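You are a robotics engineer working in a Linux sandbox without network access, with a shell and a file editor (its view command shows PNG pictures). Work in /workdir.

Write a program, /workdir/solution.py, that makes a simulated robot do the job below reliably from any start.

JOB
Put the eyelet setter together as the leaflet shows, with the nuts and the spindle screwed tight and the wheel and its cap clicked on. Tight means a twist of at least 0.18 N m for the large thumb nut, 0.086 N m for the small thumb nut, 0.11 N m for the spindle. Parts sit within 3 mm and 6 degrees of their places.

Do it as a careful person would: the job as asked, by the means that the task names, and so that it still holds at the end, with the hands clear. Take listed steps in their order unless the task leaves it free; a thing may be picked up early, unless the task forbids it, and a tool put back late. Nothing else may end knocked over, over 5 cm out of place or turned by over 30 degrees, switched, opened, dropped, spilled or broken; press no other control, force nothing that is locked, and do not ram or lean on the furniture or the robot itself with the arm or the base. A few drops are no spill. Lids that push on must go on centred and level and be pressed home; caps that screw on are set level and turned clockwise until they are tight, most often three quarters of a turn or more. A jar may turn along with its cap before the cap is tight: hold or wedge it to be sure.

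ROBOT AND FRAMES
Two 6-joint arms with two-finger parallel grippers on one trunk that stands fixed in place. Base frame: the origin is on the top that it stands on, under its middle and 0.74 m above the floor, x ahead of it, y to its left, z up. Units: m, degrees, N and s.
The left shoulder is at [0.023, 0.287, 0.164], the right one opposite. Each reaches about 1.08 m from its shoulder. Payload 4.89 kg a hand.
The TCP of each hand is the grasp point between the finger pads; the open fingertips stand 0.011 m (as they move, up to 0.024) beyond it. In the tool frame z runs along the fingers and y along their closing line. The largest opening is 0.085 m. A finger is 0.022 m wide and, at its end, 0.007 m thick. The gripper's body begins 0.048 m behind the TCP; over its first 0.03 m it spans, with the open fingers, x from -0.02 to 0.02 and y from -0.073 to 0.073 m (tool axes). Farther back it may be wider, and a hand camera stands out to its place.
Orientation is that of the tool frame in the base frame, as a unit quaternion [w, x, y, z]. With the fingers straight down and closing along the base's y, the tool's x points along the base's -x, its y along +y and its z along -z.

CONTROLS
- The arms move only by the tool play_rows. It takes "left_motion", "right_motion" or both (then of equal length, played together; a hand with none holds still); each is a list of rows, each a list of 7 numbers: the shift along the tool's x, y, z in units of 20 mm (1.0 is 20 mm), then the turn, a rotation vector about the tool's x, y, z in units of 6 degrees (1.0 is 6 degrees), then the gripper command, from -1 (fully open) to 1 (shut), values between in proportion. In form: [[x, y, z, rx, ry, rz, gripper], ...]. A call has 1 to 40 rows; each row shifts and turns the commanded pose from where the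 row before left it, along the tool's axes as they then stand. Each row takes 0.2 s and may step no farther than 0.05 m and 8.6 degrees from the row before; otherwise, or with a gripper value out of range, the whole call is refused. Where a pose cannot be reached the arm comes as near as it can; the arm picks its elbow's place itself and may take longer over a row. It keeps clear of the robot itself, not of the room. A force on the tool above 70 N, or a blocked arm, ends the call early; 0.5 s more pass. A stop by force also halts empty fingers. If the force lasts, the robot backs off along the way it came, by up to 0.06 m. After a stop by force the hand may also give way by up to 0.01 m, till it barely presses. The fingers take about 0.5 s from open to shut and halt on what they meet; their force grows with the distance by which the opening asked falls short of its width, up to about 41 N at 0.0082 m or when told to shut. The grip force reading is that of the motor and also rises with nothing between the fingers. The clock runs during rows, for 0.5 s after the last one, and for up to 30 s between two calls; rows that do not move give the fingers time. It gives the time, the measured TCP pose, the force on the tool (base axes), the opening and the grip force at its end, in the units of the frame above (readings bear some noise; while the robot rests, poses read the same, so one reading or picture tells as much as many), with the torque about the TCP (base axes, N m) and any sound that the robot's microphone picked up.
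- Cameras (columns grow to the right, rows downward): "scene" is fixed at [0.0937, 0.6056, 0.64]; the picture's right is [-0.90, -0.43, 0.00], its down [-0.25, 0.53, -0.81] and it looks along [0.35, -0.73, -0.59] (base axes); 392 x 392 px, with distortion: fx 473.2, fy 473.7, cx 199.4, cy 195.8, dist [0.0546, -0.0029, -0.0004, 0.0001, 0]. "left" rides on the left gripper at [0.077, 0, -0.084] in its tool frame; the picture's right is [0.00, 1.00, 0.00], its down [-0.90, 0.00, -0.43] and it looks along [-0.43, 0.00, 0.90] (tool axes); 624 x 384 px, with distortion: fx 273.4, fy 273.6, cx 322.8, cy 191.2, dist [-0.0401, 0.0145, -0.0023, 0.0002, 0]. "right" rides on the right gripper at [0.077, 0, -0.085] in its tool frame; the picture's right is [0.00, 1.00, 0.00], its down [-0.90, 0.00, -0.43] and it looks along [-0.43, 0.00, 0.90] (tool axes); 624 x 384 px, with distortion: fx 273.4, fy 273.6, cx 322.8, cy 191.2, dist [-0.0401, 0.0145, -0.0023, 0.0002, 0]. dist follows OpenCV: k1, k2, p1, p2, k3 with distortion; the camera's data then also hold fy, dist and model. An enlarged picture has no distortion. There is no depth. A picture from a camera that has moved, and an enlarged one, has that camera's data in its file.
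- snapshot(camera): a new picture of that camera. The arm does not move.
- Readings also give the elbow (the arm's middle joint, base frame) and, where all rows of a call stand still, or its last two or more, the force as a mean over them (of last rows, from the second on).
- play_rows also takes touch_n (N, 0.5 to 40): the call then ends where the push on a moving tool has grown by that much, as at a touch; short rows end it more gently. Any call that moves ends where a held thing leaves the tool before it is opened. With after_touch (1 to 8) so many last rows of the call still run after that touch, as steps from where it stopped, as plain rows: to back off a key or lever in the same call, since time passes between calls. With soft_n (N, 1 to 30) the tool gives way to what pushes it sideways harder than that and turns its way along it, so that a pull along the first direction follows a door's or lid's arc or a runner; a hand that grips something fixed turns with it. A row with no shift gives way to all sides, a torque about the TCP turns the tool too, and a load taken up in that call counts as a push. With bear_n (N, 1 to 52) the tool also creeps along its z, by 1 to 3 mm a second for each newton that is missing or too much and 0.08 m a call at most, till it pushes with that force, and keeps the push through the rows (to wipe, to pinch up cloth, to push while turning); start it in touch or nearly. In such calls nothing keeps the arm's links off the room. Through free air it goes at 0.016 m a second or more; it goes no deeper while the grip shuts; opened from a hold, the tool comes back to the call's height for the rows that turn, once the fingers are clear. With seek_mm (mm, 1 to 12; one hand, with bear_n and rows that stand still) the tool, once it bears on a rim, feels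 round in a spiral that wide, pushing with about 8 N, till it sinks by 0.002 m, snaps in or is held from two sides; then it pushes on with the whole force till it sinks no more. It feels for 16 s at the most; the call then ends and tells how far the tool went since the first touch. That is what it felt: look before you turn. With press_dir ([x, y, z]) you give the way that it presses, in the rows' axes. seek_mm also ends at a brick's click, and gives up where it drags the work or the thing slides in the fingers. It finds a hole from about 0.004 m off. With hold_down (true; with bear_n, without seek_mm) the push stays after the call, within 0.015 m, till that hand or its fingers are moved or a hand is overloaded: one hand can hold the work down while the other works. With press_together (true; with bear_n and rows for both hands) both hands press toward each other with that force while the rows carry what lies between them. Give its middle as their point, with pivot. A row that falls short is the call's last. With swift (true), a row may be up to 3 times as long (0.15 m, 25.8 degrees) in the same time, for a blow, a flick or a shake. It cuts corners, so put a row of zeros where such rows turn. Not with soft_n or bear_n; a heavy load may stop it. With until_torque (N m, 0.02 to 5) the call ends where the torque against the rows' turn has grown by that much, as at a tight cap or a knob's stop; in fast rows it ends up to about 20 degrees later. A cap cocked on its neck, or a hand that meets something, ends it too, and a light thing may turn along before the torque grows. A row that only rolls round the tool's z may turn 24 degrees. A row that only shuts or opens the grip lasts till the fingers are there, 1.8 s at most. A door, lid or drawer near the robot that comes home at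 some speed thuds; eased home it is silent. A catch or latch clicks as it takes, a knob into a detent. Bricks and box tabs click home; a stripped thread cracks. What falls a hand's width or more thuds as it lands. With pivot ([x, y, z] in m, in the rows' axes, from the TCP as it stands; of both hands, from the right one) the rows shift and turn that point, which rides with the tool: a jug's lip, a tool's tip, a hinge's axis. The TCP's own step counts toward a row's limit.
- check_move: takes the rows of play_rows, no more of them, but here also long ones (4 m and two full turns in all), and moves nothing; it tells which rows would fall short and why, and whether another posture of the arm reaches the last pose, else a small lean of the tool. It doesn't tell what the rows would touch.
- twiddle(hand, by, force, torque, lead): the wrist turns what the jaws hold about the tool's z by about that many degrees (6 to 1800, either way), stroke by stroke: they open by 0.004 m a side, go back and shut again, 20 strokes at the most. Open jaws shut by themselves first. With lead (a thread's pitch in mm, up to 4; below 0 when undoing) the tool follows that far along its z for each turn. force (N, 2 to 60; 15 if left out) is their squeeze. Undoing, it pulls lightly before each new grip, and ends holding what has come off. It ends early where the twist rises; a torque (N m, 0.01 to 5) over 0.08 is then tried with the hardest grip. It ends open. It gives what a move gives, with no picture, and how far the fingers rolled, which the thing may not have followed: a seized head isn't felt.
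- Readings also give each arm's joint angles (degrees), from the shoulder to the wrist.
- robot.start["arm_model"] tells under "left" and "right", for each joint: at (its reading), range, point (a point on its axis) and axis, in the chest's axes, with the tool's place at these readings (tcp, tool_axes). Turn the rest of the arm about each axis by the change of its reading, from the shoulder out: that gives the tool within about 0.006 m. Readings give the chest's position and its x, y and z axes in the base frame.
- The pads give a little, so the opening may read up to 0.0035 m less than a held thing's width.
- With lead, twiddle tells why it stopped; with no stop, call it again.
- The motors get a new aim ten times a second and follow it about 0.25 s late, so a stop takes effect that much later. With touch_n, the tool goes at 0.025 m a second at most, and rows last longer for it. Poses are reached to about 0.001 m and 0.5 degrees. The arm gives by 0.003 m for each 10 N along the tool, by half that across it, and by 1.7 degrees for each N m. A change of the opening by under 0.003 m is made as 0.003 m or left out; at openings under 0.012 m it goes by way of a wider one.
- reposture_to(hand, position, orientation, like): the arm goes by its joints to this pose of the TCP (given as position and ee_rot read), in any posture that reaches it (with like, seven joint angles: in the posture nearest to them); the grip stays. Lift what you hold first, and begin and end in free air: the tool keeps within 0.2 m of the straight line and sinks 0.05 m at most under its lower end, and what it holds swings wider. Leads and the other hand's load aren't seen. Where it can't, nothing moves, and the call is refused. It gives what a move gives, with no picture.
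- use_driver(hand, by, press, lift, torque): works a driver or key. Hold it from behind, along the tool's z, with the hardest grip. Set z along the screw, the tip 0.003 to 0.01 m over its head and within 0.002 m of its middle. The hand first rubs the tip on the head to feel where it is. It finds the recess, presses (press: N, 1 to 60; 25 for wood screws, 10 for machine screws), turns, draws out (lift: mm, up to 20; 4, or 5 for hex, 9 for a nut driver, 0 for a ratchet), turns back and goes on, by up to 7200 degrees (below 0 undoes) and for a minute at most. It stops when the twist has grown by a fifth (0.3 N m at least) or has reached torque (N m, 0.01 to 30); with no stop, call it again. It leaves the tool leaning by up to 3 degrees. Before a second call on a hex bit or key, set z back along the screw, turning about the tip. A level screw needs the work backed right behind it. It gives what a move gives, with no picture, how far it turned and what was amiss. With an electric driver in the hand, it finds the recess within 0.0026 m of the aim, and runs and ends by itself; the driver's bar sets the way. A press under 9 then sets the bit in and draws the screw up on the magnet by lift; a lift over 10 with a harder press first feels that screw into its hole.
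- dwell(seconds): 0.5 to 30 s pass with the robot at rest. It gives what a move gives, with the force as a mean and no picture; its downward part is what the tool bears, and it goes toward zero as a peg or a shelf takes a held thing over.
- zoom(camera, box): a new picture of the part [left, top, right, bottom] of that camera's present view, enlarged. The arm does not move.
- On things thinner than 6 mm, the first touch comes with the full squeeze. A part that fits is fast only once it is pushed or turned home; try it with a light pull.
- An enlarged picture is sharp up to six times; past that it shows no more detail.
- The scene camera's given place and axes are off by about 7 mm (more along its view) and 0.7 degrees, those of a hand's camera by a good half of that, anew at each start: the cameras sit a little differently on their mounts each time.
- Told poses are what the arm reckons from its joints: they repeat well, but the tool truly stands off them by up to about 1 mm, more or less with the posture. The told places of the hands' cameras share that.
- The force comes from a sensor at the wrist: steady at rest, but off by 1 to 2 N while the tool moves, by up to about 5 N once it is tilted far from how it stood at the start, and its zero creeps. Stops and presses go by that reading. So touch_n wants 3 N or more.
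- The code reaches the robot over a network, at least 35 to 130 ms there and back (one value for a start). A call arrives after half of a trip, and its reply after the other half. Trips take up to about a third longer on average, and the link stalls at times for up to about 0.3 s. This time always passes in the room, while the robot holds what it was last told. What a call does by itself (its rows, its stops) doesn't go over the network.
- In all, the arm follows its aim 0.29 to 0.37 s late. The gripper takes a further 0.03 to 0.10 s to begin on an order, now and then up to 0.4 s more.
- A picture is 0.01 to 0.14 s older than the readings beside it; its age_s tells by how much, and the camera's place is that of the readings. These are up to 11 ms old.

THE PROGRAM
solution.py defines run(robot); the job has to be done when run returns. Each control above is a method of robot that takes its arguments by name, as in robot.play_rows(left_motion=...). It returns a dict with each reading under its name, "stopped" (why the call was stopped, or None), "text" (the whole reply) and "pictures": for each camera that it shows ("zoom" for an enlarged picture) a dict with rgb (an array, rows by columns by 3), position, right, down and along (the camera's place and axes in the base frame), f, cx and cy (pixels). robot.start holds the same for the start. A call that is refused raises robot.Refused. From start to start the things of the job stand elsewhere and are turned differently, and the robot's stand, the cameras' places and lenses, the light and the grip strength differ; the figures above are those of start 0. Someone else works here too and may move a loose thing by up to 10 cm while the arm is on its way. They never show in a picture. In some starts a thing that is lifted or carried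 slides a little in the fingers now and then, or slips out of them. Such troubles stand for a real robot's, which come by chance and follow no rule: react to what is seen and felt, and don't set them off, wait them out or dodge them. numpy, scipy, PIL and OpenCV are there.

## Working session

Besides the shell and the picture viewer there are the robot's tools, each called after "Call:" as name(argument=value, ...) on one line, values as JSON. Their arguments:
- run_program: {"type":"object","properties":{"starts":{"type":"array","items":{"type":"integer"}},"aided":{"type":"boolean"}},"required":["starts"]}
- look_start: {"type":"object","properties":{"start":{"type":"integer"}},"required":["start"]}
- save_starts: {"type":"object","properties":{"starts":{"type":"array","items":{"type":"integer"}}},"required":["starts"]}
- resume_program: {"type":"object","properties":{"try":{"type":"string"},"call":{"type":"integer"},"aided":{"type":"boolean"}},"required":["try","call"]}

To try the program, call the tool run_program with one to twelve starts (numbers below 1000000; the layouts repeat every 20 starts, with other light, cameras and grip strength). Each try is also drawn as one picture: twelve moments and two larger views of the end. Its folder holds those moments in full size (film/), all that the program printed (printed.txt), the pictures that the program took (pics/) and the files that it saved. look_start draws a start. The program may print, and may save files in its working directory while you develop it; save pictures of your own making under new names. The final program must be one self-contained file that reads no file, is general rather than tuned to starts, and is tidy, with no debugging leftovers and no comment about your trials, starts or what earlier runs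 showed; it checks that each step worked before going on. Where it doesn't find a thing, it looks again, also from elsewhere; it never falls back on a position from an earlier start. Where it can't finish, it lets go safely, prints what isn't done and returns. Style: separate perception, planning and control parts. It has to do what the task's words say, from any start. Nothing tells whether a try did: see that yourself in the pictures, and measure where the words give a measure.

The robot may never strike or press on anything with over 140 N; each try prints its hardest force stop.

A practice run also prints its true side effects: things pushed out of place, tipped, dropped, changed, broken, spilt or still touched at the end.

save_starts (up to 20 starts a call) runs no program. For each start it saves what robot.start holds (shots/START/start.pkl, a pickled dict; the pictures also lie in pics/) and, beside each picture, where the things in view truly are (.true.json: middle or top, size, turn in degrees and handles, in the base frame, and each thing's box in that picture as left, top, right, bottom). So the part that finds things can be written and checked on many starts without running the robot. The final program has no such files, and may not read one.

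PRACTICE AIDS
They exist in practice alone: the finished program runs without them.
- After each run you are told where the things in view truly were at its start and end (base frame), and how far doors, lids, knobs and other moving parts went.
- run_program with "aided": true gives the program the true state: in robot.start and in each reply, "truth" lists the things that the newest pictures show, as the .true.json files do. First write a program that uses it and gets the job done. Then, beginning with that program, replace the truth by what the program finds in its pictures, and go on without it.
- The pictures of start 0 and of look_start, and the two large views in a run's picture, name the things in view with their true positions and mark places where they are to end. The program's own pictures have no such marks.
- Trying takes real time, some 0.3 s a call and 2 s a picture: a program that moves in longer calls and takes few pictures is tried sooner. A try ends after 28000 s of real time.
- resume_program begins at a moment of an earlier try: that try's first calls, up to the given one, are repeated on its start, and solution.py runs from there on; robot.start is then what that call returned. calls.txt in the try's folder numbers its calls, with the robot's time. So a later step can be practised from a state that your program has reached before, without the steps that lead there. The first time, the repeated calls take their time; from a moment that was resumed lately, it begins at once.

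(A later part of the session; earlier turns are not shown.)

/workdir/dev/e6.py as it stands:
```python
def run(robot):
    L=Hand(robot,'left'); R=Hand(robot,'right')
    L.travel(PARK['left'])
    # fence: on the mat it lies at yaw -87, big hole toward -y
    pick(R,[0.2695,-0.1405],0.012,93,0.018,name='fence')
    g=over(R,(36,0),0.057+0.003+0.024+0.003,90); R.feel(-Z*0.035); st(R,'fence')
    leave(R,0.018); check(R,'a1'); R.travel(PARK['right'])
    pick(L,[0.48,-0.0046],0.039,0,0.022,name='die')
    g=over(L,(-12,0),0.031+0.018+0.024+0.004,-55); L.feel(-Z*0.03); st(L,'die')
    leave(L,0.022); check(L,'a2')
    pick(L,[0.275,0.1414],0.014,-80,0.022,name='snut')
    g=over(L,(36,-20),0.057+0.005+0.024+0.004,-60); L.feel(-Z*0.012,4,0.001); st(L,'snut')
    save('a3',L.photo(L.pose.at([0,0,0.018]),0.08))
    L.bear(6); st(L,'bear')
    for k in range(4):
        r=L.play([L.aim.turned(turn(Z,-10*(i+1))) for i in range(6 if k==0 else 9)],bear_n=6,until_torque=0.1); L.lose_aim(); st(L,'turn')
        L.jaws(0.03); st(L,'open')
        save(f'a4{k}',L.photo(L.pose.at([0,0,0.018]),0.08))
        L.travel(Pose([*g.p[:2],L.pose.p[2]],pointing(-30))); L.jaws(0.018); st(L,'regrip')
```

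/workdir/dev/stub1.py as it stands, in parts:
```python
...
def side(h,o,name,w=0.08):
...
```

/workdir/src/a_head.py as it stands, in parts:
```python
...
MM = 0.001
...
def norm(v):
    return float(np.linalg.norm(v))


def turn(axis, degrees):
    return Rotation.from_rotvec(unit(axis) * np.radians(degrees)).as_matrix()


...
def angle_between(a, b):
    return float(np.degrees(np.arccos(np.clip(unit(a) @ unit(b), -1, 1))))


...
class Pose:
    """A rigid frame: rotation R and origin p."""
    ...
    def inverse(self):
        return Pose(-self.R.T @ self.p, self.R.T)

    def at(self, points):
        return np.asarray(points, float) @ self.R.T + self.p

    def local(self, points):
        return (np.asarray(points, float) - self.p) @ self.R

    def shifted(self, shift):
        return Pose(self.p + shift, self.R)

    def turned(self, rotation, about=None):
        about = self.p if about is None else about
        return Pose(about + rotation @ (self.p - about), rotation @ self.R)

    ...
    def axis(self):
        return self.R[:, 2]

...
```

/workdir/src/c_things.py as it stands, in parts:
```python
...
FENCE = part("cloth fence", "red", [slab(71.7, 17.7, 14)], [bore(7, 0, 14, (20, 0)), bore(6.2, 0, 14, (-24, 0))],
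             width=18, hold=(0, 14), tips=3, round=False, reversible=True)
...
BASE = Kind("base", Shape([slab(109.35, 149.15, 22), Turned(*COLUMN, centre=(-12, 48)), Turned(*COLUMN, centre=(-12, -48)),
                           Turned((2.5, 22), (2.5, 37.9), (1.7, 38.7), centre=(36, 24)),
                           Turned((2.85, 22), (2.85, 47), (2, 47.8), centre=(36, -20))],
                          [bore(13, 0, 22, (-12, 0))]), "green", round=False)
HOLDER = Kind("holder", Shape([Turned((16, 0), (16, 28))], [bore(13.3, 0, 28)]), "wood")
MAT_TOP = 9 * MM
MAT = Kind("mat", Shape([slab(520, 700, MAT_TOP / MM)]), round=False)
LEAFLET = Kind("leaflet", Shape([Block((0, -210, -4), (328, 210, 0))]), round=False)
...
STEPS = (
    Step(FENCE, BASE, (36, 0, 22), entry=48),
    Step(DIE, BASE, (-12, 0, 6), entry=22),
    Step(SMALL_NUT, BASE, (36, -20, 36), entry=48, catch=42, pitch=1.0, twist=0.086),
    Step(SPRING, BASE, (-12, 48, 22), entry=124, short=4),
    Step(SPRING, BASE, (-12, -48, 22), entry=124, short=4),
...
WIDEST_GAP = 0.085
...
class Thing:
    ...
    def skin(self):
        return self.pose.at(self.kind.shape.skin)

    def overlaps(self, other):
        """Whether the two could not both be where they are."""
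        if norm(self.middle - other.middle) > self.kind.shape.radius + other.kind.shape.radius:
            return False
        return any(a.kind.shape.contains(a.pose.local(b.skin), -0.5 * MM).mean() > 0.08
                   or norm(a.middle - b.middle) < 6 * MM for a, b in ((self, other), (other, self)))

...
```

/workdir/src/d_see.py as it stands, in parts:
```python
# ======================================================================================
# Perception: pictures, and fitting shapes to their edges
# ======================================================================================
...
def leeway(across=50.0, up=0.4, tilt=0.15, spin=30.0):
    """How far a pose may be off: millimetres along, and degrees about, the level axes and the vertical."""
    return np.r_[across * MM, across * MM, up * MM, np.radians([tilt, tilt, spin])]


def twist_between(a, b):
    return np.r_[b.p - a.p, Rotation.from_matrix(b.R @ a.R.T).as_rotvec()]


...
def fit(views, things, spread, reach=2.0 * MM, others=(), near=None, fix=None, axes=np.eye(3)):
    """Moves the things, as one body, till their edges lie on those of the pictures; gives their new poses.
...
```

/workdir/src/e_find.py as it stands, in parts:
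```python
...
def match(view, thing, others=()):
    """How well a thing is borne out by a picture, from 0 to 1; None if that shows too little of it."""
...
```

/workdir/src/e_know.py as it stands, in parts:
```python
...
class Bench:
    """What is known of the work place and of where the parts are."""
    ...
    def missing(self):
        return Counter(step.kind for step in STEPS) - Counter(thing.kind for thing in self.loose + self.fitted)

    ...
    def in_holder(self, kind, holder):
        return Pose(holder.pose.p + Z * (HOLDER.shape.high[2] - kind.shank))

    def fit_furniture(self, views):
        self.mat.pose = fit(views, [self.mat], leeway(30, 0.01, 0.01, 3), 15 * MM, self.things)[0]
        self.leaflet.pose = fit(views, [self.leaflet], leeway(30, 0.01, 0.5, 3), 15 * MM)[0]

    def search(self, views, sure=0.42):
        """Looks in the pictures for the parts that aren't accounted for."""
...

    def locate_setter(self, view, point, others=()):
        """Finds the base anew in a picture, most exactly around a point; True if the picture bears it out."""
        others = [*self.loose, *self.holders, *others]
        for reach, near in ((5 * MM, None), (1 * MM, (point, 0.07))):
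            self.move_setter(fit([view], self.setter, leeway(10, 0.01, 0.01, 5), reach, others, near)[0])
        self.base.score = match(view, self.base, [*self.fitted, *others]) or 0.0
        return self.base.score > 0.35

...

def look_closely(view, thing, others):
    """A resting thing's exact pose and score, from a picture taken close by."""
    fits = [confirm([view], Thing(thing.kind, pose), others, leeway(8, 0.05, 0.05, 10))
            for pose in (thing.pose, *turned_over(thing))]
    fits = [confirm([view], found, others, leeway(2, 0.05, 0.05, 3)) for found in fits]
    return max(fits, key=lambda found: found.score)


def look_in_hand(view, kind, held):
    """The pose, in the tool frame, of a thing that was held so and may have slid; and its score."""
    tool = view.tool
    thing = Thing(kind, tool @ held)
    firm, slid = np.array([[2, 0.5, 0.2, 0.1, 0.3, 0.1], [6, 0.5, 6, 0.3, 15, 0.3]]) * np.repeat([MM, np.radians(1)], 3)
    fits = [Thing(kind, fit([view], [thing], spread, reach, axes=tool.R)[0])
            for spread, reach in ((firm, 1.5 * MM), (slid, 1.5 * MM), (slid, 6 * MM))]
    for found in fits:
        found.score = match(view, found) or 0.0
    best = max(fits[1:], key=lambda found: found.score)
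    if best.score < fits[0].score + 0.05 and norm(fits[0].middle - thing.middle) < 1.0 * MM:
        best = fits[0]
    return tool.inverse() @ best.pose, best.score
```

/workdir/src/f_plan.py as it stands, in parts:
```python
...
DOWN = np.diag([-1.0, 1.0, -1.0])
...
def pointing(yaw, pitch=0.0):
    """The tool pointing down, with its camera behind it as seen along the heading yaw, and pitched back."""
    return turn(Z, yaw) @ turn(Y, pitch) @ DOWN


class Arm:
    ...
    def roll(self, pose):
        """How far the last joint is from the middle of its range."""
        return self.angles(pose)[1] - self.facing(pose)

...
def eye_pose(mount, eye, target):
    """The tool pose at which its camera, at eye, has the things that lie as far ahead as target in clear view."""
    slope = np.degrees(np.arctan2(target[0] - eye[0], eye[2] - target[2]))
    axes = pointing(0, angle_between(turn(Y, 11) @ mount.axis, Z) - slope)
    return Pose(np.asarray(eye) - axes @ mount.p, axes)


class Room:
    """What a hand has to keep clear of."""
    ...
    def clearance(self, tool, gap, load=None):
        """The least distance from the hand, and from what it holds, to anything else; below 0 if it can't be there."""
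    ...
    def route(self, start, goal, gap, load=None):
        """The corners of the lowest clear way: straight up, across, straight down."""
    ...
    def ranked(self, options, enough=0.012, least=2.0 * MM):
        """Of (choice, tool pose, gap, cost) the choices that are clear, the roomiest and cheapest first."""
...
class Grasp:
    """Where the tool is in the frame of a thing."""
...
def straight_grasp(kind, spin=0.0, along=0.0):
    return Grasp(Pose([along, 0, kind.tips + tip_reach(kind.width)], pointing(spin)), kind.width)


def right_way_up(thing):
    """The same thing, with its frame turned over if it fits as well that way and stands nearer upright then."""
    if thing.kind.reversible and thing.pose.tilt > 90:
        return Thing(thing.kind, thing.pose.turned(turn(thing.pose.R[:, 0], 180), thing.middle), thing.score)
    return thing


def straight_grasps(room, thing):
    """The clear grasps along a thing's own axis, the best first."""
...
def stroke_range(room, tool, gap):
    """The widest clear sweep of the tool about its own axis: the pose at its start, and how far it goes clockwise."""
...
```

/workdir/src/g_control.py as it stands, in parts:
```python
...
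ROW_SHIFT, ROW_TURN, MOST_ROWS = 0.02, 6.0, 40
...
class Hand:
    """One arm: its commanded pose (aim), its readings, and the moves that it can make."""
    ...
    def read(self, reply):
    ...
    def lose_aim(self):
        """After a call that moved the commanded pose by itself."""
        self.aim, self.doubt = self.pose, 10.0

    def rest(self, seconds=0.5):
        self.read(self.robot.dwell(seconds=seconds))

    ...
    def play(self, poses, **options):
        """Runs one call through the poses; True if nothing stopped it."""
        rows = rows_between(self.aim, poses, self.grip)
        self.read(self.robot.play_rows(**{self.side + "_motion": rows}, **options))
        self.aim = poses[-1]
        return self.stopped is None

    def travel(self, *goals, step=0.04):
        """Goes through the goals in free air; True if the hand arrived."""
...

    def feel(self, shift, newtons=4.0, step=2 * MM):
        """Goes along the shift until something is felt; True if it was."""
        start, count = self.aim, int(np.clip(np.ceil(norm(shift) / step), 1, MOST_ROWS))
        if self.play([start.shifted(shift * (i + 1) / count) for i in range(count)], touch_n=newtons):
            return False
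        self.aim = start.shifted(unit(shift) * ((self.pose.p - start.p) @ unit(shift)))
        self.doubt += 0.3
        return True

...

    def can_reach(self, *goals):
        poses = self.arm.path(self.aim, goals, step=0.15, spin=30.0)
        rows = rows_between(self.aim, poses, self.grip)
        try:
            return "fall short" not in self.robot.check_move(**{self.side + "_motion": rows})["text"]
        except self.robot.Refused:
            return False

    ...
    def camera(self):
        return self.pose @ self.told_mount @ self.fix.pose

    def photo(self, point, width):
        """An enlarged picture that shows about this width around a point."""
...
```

```bash
cd /workdir && python3 - <<'E'
s=open('src/g_control.py').read()
a=s.index('    def feel('); b=s.index('    def can_reach')
s=s[:a]+'''    def feel_down(self, depths, newtons):
        """Goes down through the depths, a row each, until something is felt; True if it was."""
        start = self.aim
        for first in range(0, len(depths), MOST_ROWS):
            if not self.play([start.shifted(-Z * depth) for depth in depths[first:first + MOST_ROWS]], touch_n=newtons):
                self.aim = start.shifted(Z * (self.pose.p[2] - start.p[2]))
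                return True
        return False

    def nudge(self, shift):
        """A small move, after which the readings are a steady mean."""
        goal = self.aim.shifted(shift)
        self.play([goal] * 4)

    def bear(self, newtons, rows=3, **options):
        """Pushes along the tool with a steady force."""
        self.play([self.aim] * rows, bear_n=newtons, **options)
        self.lose_aim()

    def rolled(self, degrees, step=23.5):
        """The poses of a clockwise roll about the tool's axis."""
        count = int(np.ceil(abs(degrees) / step))
        return [self.aim.turned(turn(self.aim.axis, degrees * (i + 1) / count)) for i in range(count)]

    def jaws(self, gap):
        self.grip = float(np.clip(1 - 2 * gap / WIDEST_GAP, -1, 1))
        self.play([self.aim])

'''+s[b:]
open('src/g_control.py','w').write(s)
E
cat > src/h_job.py <<'E'


# ======================================================================================
# The job
# ======================================================================================

class Setback(Exception):
    """Something went wrong that another attempt may mend."""


class Worker:
    """Works with one hand at a time while the other waits at the side."""

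    def __init__(self, robot):
        self.hands = [Hand(robot, side) for side in ("left", "right")]
        self.hand = None
        self.bench = None
        self.load = None                # the part in the hand, with its pose in the tool frame

    # ---- getting about

    def room(self, *but, hand=None):
        return Room(self.bench, (hand or self.hand).arm, but)

    def go(self, goal, step=0.04):
        hand = self.hand
        way = self.room().route(hand.aim, goal, hand.gap, self.load) if self.bench else [goal]
        self.move(*way, step=step)

    def move(self, *goals, step=0.04):
        arrived = self.hand.travel(*goals, step=step)
        self.check_load()
        if not arrived:
            raise Setback("the hand didn't get where it should")

    def check_load(self):
        if self.load and self.hand.gap < self.load_width - 6 * MM:
            name, self.load = self.load.kind.name, None
            raise Setback(f"the {name} slipped from the fingers")

    def use(self, hand):
        """Makes this the working hand, and takes the other out of its way."""
        if hand is not self.hand:
            self.hand = next(other for other in self.hands if other is not hand)
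            self.park()
            self.hand = hand

    def park(self):
        self.go(Pose([0.45, 0.5 * self.hand.arm.outward, 0.34], DOWN))

    # ---- looking

    def set_up(self):
        """Finds the base, learns on it how the cameras sit, and looks for the parts."""
        self.use(self.hands[0])
        self.bench = Bench(self.find_base(), [hand.arm.foot for hand in self.hands])
        views = []
        for hand in self.hands:
            self.use(hand)
            self.calibrate()
            views += self.survey()
        self.bench.fit_furniture(views)
        self.bench.search(views)

    def find_base(self):
        hand = self.hand
        for y in (0.0, 0.2, -0.2):
            self.go(eye_pose(hand.told_mount, [0.28, y, 0.46], [0.36, y, 0]))
            for place in find_base(hand.photo(hand.camera.at(Z * 0.4), 2.0))[:3]:
                view = hand.photo(place.p, 0.35)
                fits = [Thing(BASE, place.turned(turn(Z, yaw))) for yaw in (0, 180)]
                for found in fits:
                    found.pose = fit([view], [found], leeway(30, 8, 0.3, 10), 12 * MM)[0]
                    found.score = match(view, found) or 0.0
                best = max(fits, key=lambda found: found.score)
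                if best.score > 0.3:
                    return Pose([*best.pose.p[:2], MAT_TOP], turn(Z, best.pose.yaw))
        raise Setback("the base isn't to be seen")

    def calibrate(self):
        hand, base = self.hand, self.bench.base
        facing = hand.arm.facing(Pose(base.pose.p + 0.2 * Z, DOWN))
        views = []
        for yaw, place in ((-120, (0, 0, 0.27)), (0, (0.03, 0.04, 0.18)), (120, (-0.02, 0, 0.19)), (0, (0.02, -0.06, 0.29))):
            self.go(Pose(base.pose.p + turn(Z, facing + yaw) @ place, pointing(facing + yaw)))
            views.append(hand.photo(base.pose.p + 0.04 * Z, 0.3))
        for reach in (12 * MM, 2 * MM):
            base.pose = fit(views, [base], leeway(50, 0.01, 0.01, 5), reach, fix=hand.fix)[0]
        base.score = np.mean([match(view, base) or 0.0 for view in views])

    def survey(self, sideways=0.15):
        """Pictures of the whole bench from the working hand's side."""
        hand, middle = self.hand, self.bench.mat.pose.at([-0.09, 0, MAT_TOP])
        views = []
        for x in (0.14, -0.04, -0.22):
            eyes = [[middle[0] - 0.09 + 0.4 * x + ahead, middle[1] + hand.arm.outward * sideways, 0.46] for ahead in (0, 0.06, 0.12)]
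            poses = [eye_pose(hand.told_mount, eye, middle + x * X) for eye in eyes]
            pose = next(filter(hand.can_reach, poses), None)
            if pose:
                self.go(pose)
                views += [hand.photo(middle + [x, y, 0], 0.42) for y in (0.19, -0.19)]
        return views

    def look_everywhere(self, sideways):
        views = []
        for hand in sorted(self.hands, key=lambda hand: hand is not self.hand):
            self.use(hand)
            views += self.survey(sideways)
        self.bench.loose = [thing for thing in self.bench.loose if any(thing.overlaps(holder) for holder in self.bench.holders)]
        self.bench.search(views)

    def locate(self, kind):
        """A loose part of that kind."""
        for sideways in (0.15, 0.05, 0.22, None):
            things = [thing for thing in self.bench.loose if thing.kind is kind]
            if things:
                return min(things, key=lambda thing: norm(thing.middle - self.hand.aim.p))
            if sideways:
                self.look_everywhere(sideways)
        raise Setback(f"no {kind.name} is to be seen")

    def inspect(self, thing, axes):
        """Looks at a loose part from close above; gives it as it really lies, or None if it isn't there."""
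        hand, bench = self.hand, self.bench
        self.go(Pose(thing.middle + Z * (0.085 + thing.kind.shape.middle[2]), axes))
        view = hand.photo(thing.middle, 0.2)
        bench.loose.remove(thing)
        found = look_closely(view, thing, bench.things)
        if found.score < 0.55 or 3 < min(found.pose.tilt, abs(found.pose.tilt - 90)):
            found = self.look_around(thing, view)
        else:
            bench.loose.append(found)
        return found

    def look_around(self, thing, view):
        """Searches the surroundings of a part's last place from two more sides."""
        hand, bench, room = self.hand, self.bench, self.room()
        views, before = [view], list(bench.loose)
        start = hand.aim
        for yaw, height in ((120, 0.03), (-120, 0.12)):
            poses = [start.turned(turn(Z, yaw * share)).shifted(Z * height) for share in (1, 0.75, 1.25, 0.5, 0)]
            pose = next((pose for pose in poses if room.clearance(pose, hand.gap) > 0.015 and hand.can_reach(pose)), None)
            if pose:
                self.go(pose)
                views.append(hand.photo(thing.middle, 0.2 + height))
        bench.search(views, sure=0.6)
        for found in bench.loose:
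            if found.kind is thing.kind and found not in before:
                found.pose = fit(views, [found], leeway(5, 3, 10, 10), 2 * MM, bench.things)[0]
                return found
        return None

    # ---- picking up

    def fetch(self, kind):
        """Ends with a part of that kind upright in the working hand."""
        for attempt in range(8):
            thing = right_way_up_in(self.bench, self.locate(kind))
            hand, axes = self.choose_hand(thing, attempt)
            self.use(hand)
            seen = self.inspect(thing, axes)
            if not seen or norm(seen.middle - thing.middle) > 0.012:
                continue
            thing = right_way_up_in(self.bench, seen)
            room = self.room(thing)
            if thing.pose.tilt < 12:
                grasps = sorted(straight_grasps(room, thing)[:6], key=lambda grasp: angle_between((thing.pose @ grasp.tool).R[:, 0], axes[:, 0]) > 10)
                grasp = next((grasp for grasp in grasps if self.reaches(hand, thing.pose @ grasp.tool)), None)
                if grasp:
                    return self.pick(thing, grasp)
            self.rearrange(thing, room)
        raise Setback(f"the {kind.name} can't be taken")

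    def reaches(self, hand, tool):
        return hand.can_reach(Pose([*tool.p[:2], 0.2], tool.R), tool)

    def choose_hand(self, thing, attempt):
        """A hand that can get at the thing, and how to turn it."""
        hands = sorted(self.hands, key=lambda hand: -hand.arm.outward * thing.middle[1] - 0.04 * (hand is self.hand))
        for hand in hands[::-1] if attempt % 4 == 3 else hands:
            room = self.room(thing, hand=hand)
            tools = [thing.pose @ grasp.tool for grasp in straight_grasps(room, thing)[:4]] if thing.pose.tilt < 12 else []
            above = [Pose(thing.middle + 0.03 * Z, pointing(yaw)) for yaw in range(0, 360, 45)]
            tools += room.ranked((tool, tool.shifted(0.06 * Z), hand.gap, 0) for tool in above)[:2]
            for tool in tools:
                if self.reaches(hand, tool):
                    return hand, tool.R
        raise Setback(f"the {thing.kind.name} lies out of reach")

    def pick(self, thing, grasp):
        hand, kind = self.hand, thing.kind
        tool = thing.pose @ grasp.tool
        hand.jaws(grasp.opening())
        self.go(tool.shifted(Z * 0.03))
        if hand.feel_down(np.arange(3, 31, 3) * MM, 6.0) and hand.pose.p[2] > tool.p[2] + 2 * MM:
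            self.bench.loose.remove(thing)
            self.move(tool.shifted(Z * 0.06))
            raise Setback(f"something is in the way at the {kind.name}")
        hand.jaws(grasp.width - 4 * MM if kind.soft else 0.0)
        if not -4.5 * MM < hand.gap - grasp.width < 2 * MM:
            hand.jaws(grasp.opening())
            self.move(tool.shifted(Z * 0.06))
            raise Setback(f"the jaws didn't close on the {kind.name}")
        self.bench.loose.remove(thing)
        held = hand.pose.inverse() @ thing.pose
        held.p[1] -= held.at(kind.shape.middle)[1]
        self.load, self.load_width = Thing(kind, Pose(held.p, grasp.tool.R.T)), grasp.width
        self.move(tool.shifted(Z * (0.02 + kind.shank)), step=0.015)

    def rearrange(self, thing, room):
        """Sets a part upright, or else moves it to where that can be done."""
        for ways in (rightings, shiftings):
            for grasp, goals, holder in ways(room, thing):
                if goals and self.reaches(self.hand, thing.pose @ grasp.tool):
                    goal = next((goal for goal in goals[:6] if self.reaches(self.hand, goal @ grasp.tool)), None)
                    if goal:
                        self.pick(thing, grasp)
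                        return self.set_down(goal, holder)

    # ---- putting down

    def look_at_load(self):
        hand, load = self.hand, self.load
        view = hand.photo(hand.pose.at(load.middle), max(0.07, 2.6 * load.kind.shape.radius))
        load.pose, load.score = look_in_hand(view, load.kind, load.pose)

    def tool_for(self, pose):
        """Where the tool has to be for its load to be at this pose."""
        return pose @ self.load.pose.inverse()

    def set_down(self, goal, holder):
        """Puts the load into a holder or on the mat."""
        hand, kind = self.hand, self.load.kind
        free = kind.shank if holder else 2 * MM
        self.go(self.tool_for(goal).shifted(Z * (free + 0.025)))
        self.look_at_load()
        if holder:
            view = hand.photo(holder.middle, 0.14)
            holder.pose = fit([view], [holder], leeway(5, 0.05, 0.05, 0.1), 4 * MM, [Thing(kind, view.tool @ self.load.pose)])[0]
            goal = Pose(self.bench.in_holder(kind, holder).p, goal.R)
        self.lower(goal, free, 0.5 * kind.shank or 4 * MM)
        self.release()
        self.bench.loose.append(Thing(kind, goal))

    def lower(self, seat, free, enough):
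        """Lowers the load by feel toward a seat that it can first touch from free above; it has to get within enough."""
        hand, tool = self.hand, self.tool_for(seat)
        self.move(tool.shifted(Z * (free + 3 * MM)), step=0.015)
        hand.rest()
        idle, offsets = hand.force, iter(SEARCH_OFFSETS)

        def height():
            self.check_load()
            return hand.pose.p[2] - tool.p[2]

        for _ in range(30):
            hand.feel_down(descent(hand.aim.p[2] - tool.p[2], free, enough), 6.0)
            blocked = height()
            if blocked < enough:
                return
            hand.nudge(-Z * 2.5 * MM)
            push = (hand.force - idle) * [1, 1, 0]
            if blocked - height() > 1.6 * MM or norm(push) > 1.5:
                hand.nudge(push * SIDE_GIVE + Z * max(hand.pose.p[2] - hand.aim.p[2], 0))
                continue
            offset = next(offsets, None)
            if offset is None:
                break
            lifted = Z * (blocked + 2 * MM)
            self.move(Pose([*hand.aim.p[:2], (tool.p + lifted)[2]], tool.R), tool.shifted(lifted + offset))
        raise Setback(f"the {self.load.kind.name} doesn't go into its place")

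    def release(self, rise=0.04):
        hand, width = self.hand, self.load_width
        self.load = None
        hand.jaws(min(width + 0.008, WIDEST_GAP))
        self.move(hand.aim.shifted(Z * rise), step=0.015)

    # ---- fitting

    def fit_part(self, step):
        self.fetch(step.kind)
        seat = self.line_up(step)
        free = step.entry * MM - step.seat.p[2]
        if step.catch:
            caught = step.catch * MM - step.seat.p[2]
            self.lower(seat, free, (free + caught) / 2 if step.pitch else caught + 1.5 * MM)
            (self.screw if step.pitch else self.click)(step, seat)
        else:
            self.lower(seat.shifted(Z * step.short * MM), free - step.short * MM, 1.5 * MM)
        self.release()
        self.verify(step)

    def above_setter(self):
        return max(float(thing.skin[:, 2].max()) for thing in self.bench.setter) + 0.022

    def line_up(self, step):
        """Brings the load over its place and measures both; gives the pose that the load has to get to."""
        hand, bench, room = self.hand, self.bench, self.room()
        grasp = Grasp(self.load.pose.inverse(), self.load_width)
        seat = bench.seat(step)
        if step.pitch:
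            start, _ = stroke_range(room, seat @ grasp.tool, grasp.opening(0.007))
            spin = start.yaw - (seat @ grasp.tool).yaw
        else:
            spins = range(0, 360, 15) if step.kind.round else (0,) if step.kind is FENCE else (0, 180)
            clear = room.ranked(((spin, seat.turned(turn(Z, spin)) @ grasp.tool, grasp.opening(0.008), 0) for spin in spins), least=0.0)
            if not clear:
                raise Setback(f"the hand has no room to fit the {step.kind.name} as it holds it")
            spin = clear[0]
        entry = bench.base.pose.p[2] + step.entry * MM
        for height in [self.above_setter()] + [entry + 0.02] * (entry + 0.04 < self.above_setter()):
            self.go(self.tool_for(seat.turned(turn(Z, spin))).shifted(Z * (height - seat.p[2])))
            self.look_at_setter(Pose([*seat.p[:2], entry]).p)
            seat = bench.seat(step)
        self.look_at_load()
        return seat.turned(turn(Z, spin))

    def look_at_setter(self, point):
        hand, bench = self.hand, self.bench
        view = hand.photo((point + bench.base.middle) / 2, 0.22)
        held = [Thing(self.load.kind, view.tool @ self.load.pose)] if self.load else []
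        if not bench.locate_setter(view, point, held):
            raise Setback("the setter isn't where it was")
        return view

    def screw(self, step, seat):
        """Runs the load down its thread, stroke by stroke, and tightens it."""
        hand, kind = self.hand, step.kind
        opening, firm = kind.width + 0.007, kind.width - 4 * MM
        seated = seat @ straight_grasp(kind).tool
        start, sweep = stroke_range(self.room(), seated, opening)
        height = hand.pose.p[2] - self.tool_for(seat).p[2]
        hand.jaws(firm)
        for _ in range(int(14 * 360 / sweep)):
            if not hand.play(hand.rolled(sweep), until_torque=0.1):
                hand.lose_aim()
                break
            height = max(height - step.pitch * MM * sweep / 360, 0.0)
            hand.jaws(opening)
            hand.travel(start.shifted(Z * height))
            hand.jaws(firm)
        hand.rest()

    def click(self, step, seat):
        self.hand.bear(45, 10)

    def verify(self, step):
        """Sees whether the part sits in its place, and takes it into the setter if so."""
        hand, bench = self.hand, self.bench
        seat = bench.seat(step)
        self.go(Pose([*hand.aim.p[:2], self.above_setter() + step.kind.shape.high[2] + 0.03], hand.aim.R))
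        thing = Thing(step.kind, seat)
        bench.fitted.append(thing)
        view = self.look_at_setter(thing.middle)
        seat = thing.pose
        raised = fit([view], [thing], leeway(0.4, 5, 2, 1), 3 * MM, bench.setter)[0]
        thing.pose = fit([view], [thing], leeway(1, 0.05, 0.05, 1), 1.5 * MM, bench.setter)[0]
        thing.score = match(view, thing, bench.setter) or 0.0
        return raised.p - seat.p, thing.pose.p - seat.p, thing.score


SIDE_GIVE = 0.15 * MM
SEARCH_OFFSETS = [turn(Z, yaw) @ X * radius * MM for radius, count in ((0.9, 4), (1.8, 8)) for yaw in np.arange(count) * 360 / count]


def descent(height, free, enough):
    """The depths of the rows of a descent from this height: slow where a touch is to be expected."""
    depths, now = [], height
    while now > -1.5 * MM:
        now -= MM if now > free - 4 * MM or now < enough + 4 * MM else 3 * MM
        depths.append(height - now)
    return depths


def right_way_up_in(bench, thing):
    thing.pose = right_way_up(thing).pose
    return thing


def run(robot):
    worker = Worker(robot)
    worker.set_up()
    for step in STEPS:
        worker.fit_part(step)
    worker.park()
E
cat > dev/tail.py <<'E'


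# ---------------------------------------------------------------- development only
import pickle, time, traceback, copy
LOG=open('log.txt','w')
class Proxy:
    def __init__(s,robot,n=0): s.r=robot; s.n=n; s.last=robot.start; s.start=robot.start; s.Refused=robot.Refused
    def __getattr__(s,k):
        f=getattr(s.r,k)
        def g(**a):
            s.n+=1; r=f(**a)
            if k!='check_move':
                if r.get('truth'): s.truth=r['truth']
                s.last={**s.last,**r}
            ex={k2:v for k2,v in r.items() if not k2.startswith(('left_','right_','chest','text','time','stopped','pictures','truth')) and 'times' not in k2}
            if k not in('check_move','zoom') and (ex or r['stopped'] and 'changed by as much' not in r['stopped'] and 'twist at the wrist' not in r['stopped']): log('   !',k,r['stopped'],ex)
            if k=='check_move' and 'fall short' in r['text']: log('   cannot reach')
            return r
        return g
def log(*a): print(f"[{P.n} {P.last['time_s']:.0f}]",*[np.round(x,2) if isinstance(x,(np.ndarray,float)) else x for x in a],file=LOG,flush=True)
def ps(p,ref=None):
    p=p if ref is None else ref.inverse()@p
    return f"{np.round(p.p/MM,1)} t{p.tilt:.1f} y{p.yaw:.0f}"
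def spy(cls,name,after=None,before=None):
    f=getattr(cls,name) if cls else globals()[name]
    def g(*a,**k):
        b=before(*a,**k) if before else None
        r=f(*a,**k)
        if after: after(r,b,*a,**k)
        return r
    setattr(cls,name,g) if cls else globals().__setitem__(name,g)
def hs(h): return f"{h.side[0]} {np.round(W.bench.base.pose.local(h.pose.p)/MM,1)} aim{np.round((h.aim.p-h.pose.p)/MM,1)} roll{h.arm.roll(h.pose):.0f} F{h.force} T{h.torque} gap{h.gap/MM:.1f}/{h.squeeze}"
def savev(v,b,h,*a):
    name=f'v{P.n:04d}'; pickle.dump(dict(v.picture,rgb=cv2.imencode('.png',v.rgb)[1],tool=(v.tool.p,v.tool.R),gap=v.gap,fix=(v.fix.pose.p,v.fix.pose.R),state=state(W)),open(name+'.pkl','wb'))
KINDS={k.name:k for k in [s.kind for s in STEPS]+[BASE,HOLDER,MAT,LEAFLET]}
def pk(t): return t and (t.kind.name,t.pose.p,t.pose.R,t.score)
def upk(t): return t and Thing(KINDS[t[0]],Pose(t[1],t[2]),t[3])
def state(w):
    b=w.bench
    return dict(n=P.n,hand=w.hand and w.hand.side,load=pk(w.load),lw=getattr(w,'load_width',0),
        bench=b and {k:([pk(t) for t in v] if isinstance(v,list) else pk(v)) for k,v in vars(b).items() if k!='robot'},
        hands=[dict(aim=(h.aim.p,h.aim.R),grip=h.grip,doubt=h.doubt,fix=(h.fix.pose.p,h.fix.pose.R)) for h in w.hands])
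def checkpoint(tag):
    pickle.dump(dict(state(W),start=P.start),open(f'ck{P.n}.pkl','wb')); log('CHECKPOINT',tag)
def restore(robot,f):
    global P,W
    d=pickle.load(open(f,'rb')); P=Proxy(robot,d['n']); P.start=d['start']; w=W=Worker(P)
    for h,x in zip(w.hands,d['hands']):
        h.read(robot.start); h.aim=Pose(*x['aim']); h.grip=x['grip']; h.doubt=x['doubt']; h.fix.pose=Pose(*x['fix'])
        if h.side==d['hand']: w.hand=h
    w.bench=Bench(upk(d['bench']['base']).pose,[h.arm.foot for h in w.hands])
    for k,v in d['bench'].items(): setattr(w.bench,k,[upk(t) for t in v] if isinstance(v,list) else upk(v))
    w.load=upk(d['load']); w.load_width=d['lw']
    return w
spy(Hand,'photo',savev)
spy(Hand,'feel_down',lambda r,b,h,*a:log('  feel',r,hs(h)))
spy(Hand,'nudge',lambda r,b,h,*a:log('  nudge',hs(h)))
spy(Hand,'bear',lambda r,b,h,*a,**k:log('  bear',a,hs(h)))
spy(Hand,'play',lambda r,b,h,*a,**k:'until_torque' in k and log('  stroke',r,hs(h)))
spy(Worker,'calibrate',lambda r,b,w:log('calib',ps(w.bench.base.pose),w.bench.base.score,ps(w.hand.fix.pose)))
spy(Bench,'search',lambda r,b,s,*a,**k:log('search: missing',[k.name for k in s.missing()],'holders',len(s.holders),'new',[(t.kind.name.split()[-1],round(t.score,2),round(t.pose.tilt)) for t in s.loose if t not in b]),lambda s,*a,**k:list(s.loose))
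spy(None,'look_closely',lambda r,b,v,t,o:log(' close',t.kind.name,r.score,ps(r.pose),'moved',(r.middle-t.middle)/MM))
spy(Worker,'look_around',lambda r,b,w,*a:log(' around',r and (ps(r.pose),round(r.score,2))))
spy(Worker,'pick',lambda r,b,w,t,g:log(' picked',hs(w.hand),'lean',angle_between(w.hand.pose.axis,-Z)))
spy(None,'look_in_hand',lambda r,b,v,k,h:log(' inhand',r[1],'shift',(r[0].at(k.shape.middle)-h.at(k.shape.middle))/MM,'turn',np.degrees(twist_between(h,r[0])[3:])))
spy(Bench,'locate_setter',lambda r,b,s,*a:log(' setter',s.base.score,'moved',(s.base.pose.p-b.p)[:2]/MM,s.base.pose.yaw-b.yaw),lambda s,*a:s.base.pose)
spy(Worker,'verify',lambda r,b,w,s:log(' verify',r and (np.round(r[0]/MM,1),np.round(r[1]/MM,1),round(r[2],2)) if isinstance(r,tuple) else r))
spy(Worker,'fit_part',None,lambda w,s:checkpoint(f'{STEPS.index(s)} {s.kind.name}'))
spy(Worker,'screw',None,lambda w,*a:checkpoint('screw'))
spy(Worker,'click',None,lambda w,*a:checkpoint('click'))
_si=Setback.__init__
def _init(s,m): _si(s,m); log('SETBACK',m)
Setback.__init__=_init
def begin(robot):
    global P,W
    P=Proxy(robot); W=Worker(P); return W
E
cat > dev/mk.sh <<'E'
cd /workdir; cat src/a_head.py src/b_shapes.py src/c_things.py src/d_see.py src/e_find.py src/e_know.py src/f_plan.py src/g_control.py src/h_job.py > /tmp/clean.py
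if [ -n "$1" ]; then cat /tmp/clean.py dev/tail.py $1 > solution.py; else cp /tmp/clean.py solution.py; fi; python3 -m py_compile solution.py
E
cat > dev/r1.py <<'E'
def run(robot):
    w=begin(robot)
    try:
        w.set_up()
        for step in STEPS[:3]: w.fit_part(step)
        checkpoint('end')
    except Exception: log(traceback.format_exc()); print('failed')
E
sh dev/mk.sh dev/r1.py; python3 -m pyflakes /tmp/clean.py 2>&1 | head
```

```text
python3.13: No module named pyflakes
```

Call:
run_program(starts=[0])

```text
start 0: the program ran to its end; ended at 73 s after 54 calls; force stops 0; side effects: press fence is still touched; picture: runs/016_start0/film.png
truly, at the start (base frame, m): lower die middle [0.48, -0.005, 0.037], turned -90.0 degrees; cloth fence middle [0.27, -0.14, 0.016], turned -87.0 degrees; return spring middle [0.414, 0.175, 0.029], turned -161.0 degrees; buffer middle [0.232, 0.113, 0.015], turned 59.0 degrees; return spring middle [0.427, -0.306, 0.029], turned -54.0 degrees; buffer middle [0.309, -0.247, 0.015], turned -107.0 degrees; ram plate middle [0.36, 0.162, 0.016], turned -87.0 degrees; top punch middle [0.499, -0.428, 0.028], turned -34.0 degrees; yoke middle [0.37, -0.43, 0.016], turned -18.0 degrees; large thumb nut middle [0.154, -0.114, 0.007], turned 50.0 degrees; large thumb nut middle [0.265, -0.275, 0.016], turned 90.0 degrees; small thumb nut middle [0.275, 0.141, 0.016], turned -168.0 degrees; spindle middle [0.491, -0.21, 0.022], turned -122.0 degrees; hand wheel middle [0.548, 0.169, 0.02], turned -26.0 degrees; hub cap middle [0.439, -0.254, 0.015], turned -122.0 degrees; leaflet middle [0.634, -0.14, 0.142], turned -90.0 degrees
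truly, at the end (base frame, m): lower die middle [0.48, -0.005, 0.037], turned -90.0 degrees; cloth fence middle [0.27, -0.14, 0.036], turned -87.0 degrees; return spring middle [0.414, 0.175, 0.029], turned -161.0 degrees; buffer middle [0.232, 0.113, 0.015], turned 59.0 degrees; return spring middle [0.427, -0.306, 0.029], turned -54.0 degrees; buffer middle [0.309, -0.247, 0.015], turned -107.0 degrees; ram plate middle [0.36, 0.162, 0.016], turned -87.0 degrees; large thumb nut middle [0.154, -0.114, 0.007], turned 50.0 degrees; small thumb nut middle [0.275, 0.141, 0.016], turned -168.0 degrees; spindle middle [0.482, -0.204, 0.022], turned 148.0 degrees; hand wheel middle [0.548, 0.169, 0.02], turned -26.0 degrees; hub cap middle [0.439, -0.254, 0.015], turned -122.0 degrees; setter base middle [0.38, -0.14, 0.071], turned -90.0 degrees; blue project board middle [0.47, -0.14, 0.019], turned -90.0 degrees; leaflet middle [0.634, -0.14, 0.142], turned -90.0 degrees
failed
```

```bash
cd /workdir && cat runs/016_start0/log.txt | cut -c1-330
```

```text
[1 2]    ! play_rows None {"right joints allow a turn about the tool's z of": [200.0, -140.0]}
[2 5]    ! play_rows None {"left joints allow a turn about the tool's z of": [210.0, -130.0]}
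[5 9]    ! play_rows None {"left joints allow a turn about the tool's z of": [50.0, -290.0]}
[7 12]    ! play_rows None {"left joints allow a turn about the tool's z of": [170.0, -170.0]}
[9 15]    ! play_rows None {"left joints allow a turn about the tool's z of": [290.0, -50.0]}
[11 18]    ! play_rows None {"left joints allow a turn about the tool's z of": [180.0, -170.0]}
[12 18] calib [ 379.8 -139.5    9. ] t0.0 y0 0.67 [-1.  0. 12.] t0.2 y0
[14 22]    ! play_rows None {"left joints allow a turn about the tool's z of": [210.0, -140.0]}
[18 24]    ! play_rows None {"left joints allow a turn about the tool's z of": [210.0, -130.0]}
[22 26]    ! play_rows None {"left joints allow a turn about the tool's z of": [210.0, -130.0]}
[25 31]    ! play_rows None {"left joints allow a turn about the tool's z of": [140.0, -200.0]}
[26 34]    ! play_rows None {"right joints allow a turn about the tool's z of": [50.0, -290.0]}
[28 38]    ! play_rows None {"right joints allow a turn about the tool's z of": [170.0, -180.0]}
[30 40]    ! play_rows None {"right joints allow a turn about the tool's z of": [290.0, -50.0]}
[32 44]    ! play_rows None {"right joints allow a turn about the tool's z of": [180.0, -160.0]}
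[33 44] calib [ 379.5 -140.6    9. ] t0.0 y-0 0.76 [-1.9  2.6  2.9] t0.3 y0
[35 46]    ! play_rows None {"right joints allow a turn about the tool's z of": [170.0, -170.0]}
[39 49]    ! play_rows None {"right joints allow a turn about the tool's z of": [170.0, -170.0]}
[43 51]    ! play_rows None {"right joints allow a turn about the tool's z of": [170.0, -170.0]}
[45 51] search: missing [] holders 3 new [('fence', 0.78, 0), ('nut', 0.72, 0), ('spring', 0.63, 0), ('spring', 0.63, 0), ('plate', 0.69, 0), ('buffer', 0.68, 0), ('buffer', 0.69, 0), ('punch', 0.65, 0), ('yoke', 0.87, 0), ('nut', 0.68, 0), ('nut', 0.68, 0), ('spindle', 0.48, 90), ('wheel', 0.66, 0), ('cap', 0.68, 0), ('die', 0.
[45 51] CHECKPOINT 0 cloth fence
[47 64]    ! play_rows None {"right joints allow a turn about the tool's z of": [230.0, -110.0]}
[48 64]  close cloth fence 0.85 [ 269.5 -140.6    8.9] t0.1 y-87 moved [-0.04 -0.44 -0.03]
[50 66]    ! play_rows None {"right joints allow a turn about the tool's z of": [230.0, -110.0]}
[51 68]    ! play_rows None {"right joints allow a turn about the tool's z of": [230.0, -110.0]}
[52 71]    ! play_rows None {"right joints allow a turn about the tool's z of": [230.0, -110.0]}
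[52 71]   feel False r [-110.2   -0.5   26.8] aim[0.3 0.4 0. ] roll62 F[0.2 0.1 0.5] T[0.   0.04 0.  ] gap28.8/0.1
[53 72]    ! play_rows None {"right joints allow a turn about the tool's z of": [230.0, -110.0]}
[54 73]    ! play_rows None {"right joints allow a turn about the tool's z of": [230.0, -110.0]}
[54 73]  picked r [-110.2   -0.6   46.8] aim[0.1 0.5 0.1] roll62 F[ 0.1  0.8 -0.6] T[-0.1  -0.01 -0.01] gap18.1/40.7 lean 0.11
[54 73] Traceback (most recent call last):
  File "solution.py", line 1770, in run
    for step in STEPS[:3]: w.fit_part(step)
                           ~~~~~~~~~~^^^^^^
  File "solution.py", line 1717, in g
    r=f(*a,**k)
  File "solution.py", line 1586, in fit_part
    seat = self.line_up(step)
  File "solution.py", line 1615, in line_up
    for height in [self.above_setter()] + [entry + 0.02] * (entry + 0.04 < self.above_setter()):
                                          ~~~~~~~~~~~~~~~^~~~~~~~~~~~~~~~~~~~~~~~~~~~~~~~~~~~~~
TypeError: can't multiply sequence by non-int of type 'numpy.bool'
```

```bash
cd /workdir && sed -i "s/\[entry + 0.02\] \* (entry + 0.04 < self.above_setter())/[entry + 0.02] * bool(entry + 0.04 < self.above_setter())/" src/h_job.py && sed -i "s/and 'times' not in k2}/and 'times' not in k2 and 'joints allow' not in k2}/" dev/tail.py && cat > dev/r1.py <<'E'
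def run(robot):
    w=restore(robot,'/workdir/runs/016_start0/ck45.pkl')
    try:
        for step in STEPS[:3]: w.fit_part(step)
        checkpoint('end')
    except Exception: log(traceback.format_exc()); print('failed')
E
sh dev/mk.sh dev/r1.py; sed -n 43,47p runs/016_start0/calls.txt | cut -c1-150; wc -l /tmp/clean.py
```

```text
43 51.1 s play_rows
44 51.2 s zoom
45 51.3 s zoom
46 60.3 s check_move
47 64.4 s play_rows
1689 /tmp/clean.py
```

Call:
resume_program(try="016_start0", call=45)

```text
start 0: the program ran to its end; ended at 273 s after 142 calls; force stops 0; side effects: none; picture: runs/017_start0/film.png
truly, at the start (base frame, m): lower die middle [0.48, -0.005, 0.037], turned -90.0 degrees; cloth fence middle [0.27, -0.14, 0.016], turned -87.0 degrees; return spring middle [0.414, 0.175, 0.029], turned -161.0 degrees; buffer middle [0.232, 0.113, 0.015], turned 59.0 degrees; return spring middle [0.427, -0.306, 0.029], turned -54.0 degrees; buffer middle [0.309, -0.247, 0.015], turned -107.0 degrees; ram plate middle [0.36, 0.162, 0.016], turned -87.0 degrees; top punch middle [0.499, -0.428, 0.028], turned -34.0 degrees; yoke middle [0.37, -0.43, 0.016], turned -18.0 degrees; large thumb nut middle [0.154, -0.114, 0.007], turned 50.0 degrees; large thumb nut middle [0.265, -0.275, 0.016], turned 90.0 degrees; small thumb nut middle [0.275, 0.141, 0.016], turned -168.0 degrees; spindle middle [0.491, -0.21, 0.022], turned -122.0 degrees; hand wheel middle [0.548, 0.169, 0.02], turned -26.0 degrees; hub cap middle [0.439, -0.254, 0.015], turned -122.0 degrees; leaflet middle [0.634, -0.14, 0.142], turned -90.0 degrees
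truly, at the end (base frame, m): lower die middle [0.368, -0.14, 0.031], turned -75.0 degrees; cloth fence middle [0.416, -0.14, 0.038], turned -90.0 degrees; return spring middle [0.414, 0.175, 0.029], turned -161.0 degrees; buffer middle [0.232, 0.113, 0.015], turned 59.0 degrees; return spring middle [0.427, -0.306, 0.029], turned -54.0 degrees; buffer middle [0.309, -0.247, 0.015], turned -107.0 degrees; ram plate middle [0.36, 0.162, 0.016], turned -87.0 degrees; top punch middle [0.499, -0.428, 0.028], turned -34.0 degrees; yoke middle [0.37, -0.43, 0.016], turned -19.0 degrees; large thumb nut middle [0.154, -0.114, 0.007], turned 50.0 degrees; large thumb nut middle [0.265, -0.275, 0.016], turned 90.0 degrees; small thumb nut middle [0.416, -0.16, 0.052], turned 109.0 degrees; spindle middle [0.482, -0.204, 0.022], turned 148.0 degrees; hand wheel middle [0.548, 0.169, 0.02], turned -26.0 degrees; hub cap middle [0.439, -0.254, 0.015], turned -122.0 degrees; setter base middle [0.38, -0.14, 0.071], turned -90.0 degrees
```

```bash
cd /workdir && cat runs/017_start0/log.txt | cut -c1-200
```

```text
[45 51] CHECKPOINT 0 cloth fence
[48 56]  close cloth fence 0.85 [ 269.5 -140.6    8.9] t0.1 y-87 moved [ 0.02 -0.41 -0.04]
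[52 62]   feel False r [-109.3    0.3   26.5] aim[-0.6 -0.3  0.3] roll62 F[0.  0.3 0.3] T[-0.03  0.    0.01] gap28.8/0.0
[54 65]  picked r [-109.9   -0.    46.7] aim[-0.1  0.   0.2] roll62 F[ 0.1  0.3 -0.8] T[-0.05  0.   -0.02] gap18.1/40.3 lean 0.11
[56 67]  setter 0.6 moved [-0.13  0.29] 0.02
[58 69]  setter 0.78 moved [ 0.02 -0.31] 0.19
[59 69]  inhand 0.88 shift [-0.34  0.36 -0.81] turn [ 0.   -0.53 -0.31]
[62 77]   feel True r [36.4 -0.1 48.3] aim[-0.1  0.1  0. ] roll69 F[-0.3  0.1  1. ] T[ 0.   -0.04  0.  ] gap18.1/40.6
[66 81]  setter 0.4 moved [0.08 0.21] -0.19
[66 81]  verify (array([-0. , -0.7,  1.3]), array([ 0.1, -0.3,  0. ]), 0.8)
[66 81] CHECKPOINT 1 lower die
[69 84]  close lower die 0.73 [479.5  -5.5  20.9] t0.0 y0 moved [-0.11 -1.21 -0.  ]
[73 91]   feel False r [100.1 135.2  54.3] aim[-0.1 -0.3  0. ] roll-2 F[0.  0.2 0.3] T[-0.01 -0.02 -0.01] gap32.8/0.0
[75 94]  picked r [ 99.8 135.   90.5] aim[ 0.2 -0.1 -0.2] roll-2 F[-0.4  0.3 -1.1] T[-0.03 -0.08 -0.03] gap21.6/40.6 lean 0.11
[77 97]  setter 0.76 moved [-0.07 -0.1 ] -0.05
[79 99]  setter 0.64 moved [0.25 0.15] -0.03
[80 99]  inhand 0.8 shift [-0.6   0.3   0.06] turn [-0.   -0.13 -0.  ]
[83 104]   feel True r [-12.2  -0.1  62.6] aim[ 0.1 -0.6  0. ] roll21 F[ 0.1  1.  -0.4] T[-0.03  0.02 -0.02] gap21.6/40.6
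[84 106]   nudge r [-11.9  -0.3  60.9] aim[-0.2 -0.4 -0.8] roll22 F[-1.3  2.9  0.7] T[ 0.1   0.05 -0.01] gap21.6/40.6
[85 107]   nudge r [-11.9  -0.1  60.8] aim[-0.5 -0.2  0.1] roll21 F[-0.1  0.9 -0.1] T[ 0.    0.01 -0.01] gap21.6/40.8
[86 110]   feel False r [-12.    0.   48.4] aim[-0.4 -0.3 -1.5] roll21 F[-0.5  0.7  2.5] T[-0.07  0.01 -0.01] gap21.6/40.5
[90 115]  setter 0.71 moved [ 0.21 -0.07] 0.19
[90 115]  verify (array([-0. , -0.5, -1.1]), array([ 0.2, -0.1, -0. ]), 0.64)
[90 115] CHECKPOINT 2 small thumb nut
[94 124]  close small thumb nut 0.66 [274.9 141.8   9. ] t0.0 y-0 moved [0.24 0.44 0.  ]
[98 130]   feel False l [-103.7  282.2   26.9] aim[-0.5  0.2  0.1] roll15 F[-0.2  0.2  0.3] T[-0.03 -0.03 -0.01] gap32.3/0.2
[100 133]  picked l [-104.1  282.3   46.9] aim[-0.3  0.1  0.1] roll15 F[ 0.   0.4 -0.7] T[-0.06 -0.01 -0.03] gap22.0/40.9 lean 0.26
[102 138]  setter 0.63 moved [0.23 1.03] -0.2
[104 140]  setter 0.63 moved [ 0.02 -0.08] -0.06
[105 140]  inhand 0.74 shift [-0.03  0.55 -0.03] turn [-0.02 -0.03 -0.  ]
[108 145]   feel True l [ 35.7 -21.   68.8] aim[-0.3  0.4  0. ] roll-46 F[ 0.2 -0.3  0.6] T[-0.02  0.01 -0.02] gap22.0/41.0
[108 145] CHECKPOINT screw
[110 150]   stroke True l [ 35.6 -20.4  68.4] aim[-0.2 -0.2  0.4] roll-160 F[-1.1  3.9 -1.8] T[-0.05  0.1   0.02] gap22.0/21.9
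[114 157]   stroke True l [ 36.7 -20.5  68.6] aim[-0.6  0.5  0.1] roll-160 F[ 0.1 -0.1  0. ] T[-0.03 -0.04 -0.01] gap22.0/19.3
[118 163]   stroke True l [ 35.6 -20.   68.3] aim[ 0.5 -0.   0. ] roll-160 F[-2.4 -1.2  0. ] T[ 0.09  0.07 -0.02] gap21.6/19.5
[122 169]   stroke True l [ 36.5 -20.5  67.8] aim[-0.4  0.6  0.3] roll-160 F[ 0.4 -1.1 -0.3] T[-0.07 -0.04  0.01] gap21.1/19.6
[126 176]   stroke True l [ 36.5 -20.6  67.8] aim[-0.5  0.7 -0.1] roll-160 F[ 0.1 -1.   0. ] T[-0.01 -0.05  0.  ] gap21.6/19.6
[130 182]   stroke True l [ 36.1 -20.3  67.3] aim[-0.   0.2  0.1] roll-160 F[-2.9 -0.9  0.1] T[-0.06  0.02  0.01] gap22.0/18.7
[134 188]   stroke True l [ 36.  -20.4  67.1] aim[0.  0.4 0. ] roll-160 F[ 0.1 -0.4 -0.5] T[-0.04  0.01 -0.01] gap22.0/19.1
[138 195]   stroke True l [ 36.1 -20.3  66.6] aim[-0.1  0.3  0.2] roll-160 F[-2.6 -1.4  0. ] T[ 0.01 -0.03  0.01] gap21.6/19.4
[142 201]   stroke True l [ 36.  -20.4  66.7] aim[ 0.   0.4 -0.2] roll-160 F[ 0.3  0.5 -0.1] T[-0.09  0.01 -0.01] gap21.1/19.0
[146 207]   stroke True l [ 36.1 -20.3  66.3] aim[ 0.   0.3 -0.1] roll-160 F[ 0.  -0.1 -0.4] T[-0.08  0.09  0.  ] gap21.6/19.2
[150 214]   stroke True l [ 36.2 -20.4  65.8] aim[-0.1  0.4  0.1] roll-160 F[ 0.   0.  -0.4] T[-0.03 -0.02  0.01] gap22.0/19.3
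[154 220]   stroke True l [ 36.  -20.3  65.4] aim[0.1 0.3 0.1] roll-160 F[-0.8  0.4 -0.2] T[-0.11  0.09  0.  ] gap22.0/19.1
[158 226]   stroke True l [ 36.2 -20.4  64.9] aim[-0.1  0.4  0.3] roll-160 F[ 1.7 -3.4 -0.3] T[ 0.   -0.04  0.  ] gap21.6/18.8
[162 233]   stroke True l [ 36.5 -20.5  64.9] aim[-0.5  0.6 -0. ] roll-160 F[ 2.2 -3.3 -0.3] T[-0.21 -0.07  0.  ] gap21.1/19.7
[166 240]   stroke True l [ 36.2 -20.2  64.4] aim[-0.1  0.2  0.1] roll-160 F[ 1.8 -3.3 -0.2] T[-0.05  0.03 -0.02] gap21.6/19.9
[170 246]   stroke True l [ 36.6 -20.7  63.9] aim[-0.6  0.8  0.4] roll-160 F[ 2.  -3.9 -0.2] T[-0.07 -0.07 -0.01] gap22.0/18.5
[174 254]   stroke True l [ 36.4 -20.4  63.6] aim[-0.3  0.4  0.3] roll-160 F[ 1.6 -3.8 -0.4] T[-0.03 -0.1  -0.01] gap22.0/19.3
[178 261]   stroke True l [ 36.2 -20.3  63.3] aim[-0.2  0.3  0.3] roll-160 F[ 0.2 -0.1 -0.4] T[-0.02  0.   -0.01] gap21.6/19.6
[182 267]    ! play_rows stopped in row 5 (left hand): the torque grew by the amount asked; the commanded pose is now the measured one {}
[182 267]   stroke False l [ 36.1 -20.2  63.3] aim[-0.   0.2  0. ] roll-158 F[-0.2 -0.3 -0.2] T[-0.08 -0.06 -0.13] gap21.1/20.3
[187 273]  setter 0.72 moved [-0.31 -0.06] 0.22
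[187 273]  verify (array([-0.1, -0. ,  0.3]), array([-0.,  0.,  0.]), 0.77)
[187 273] CHECKPOINT end
```

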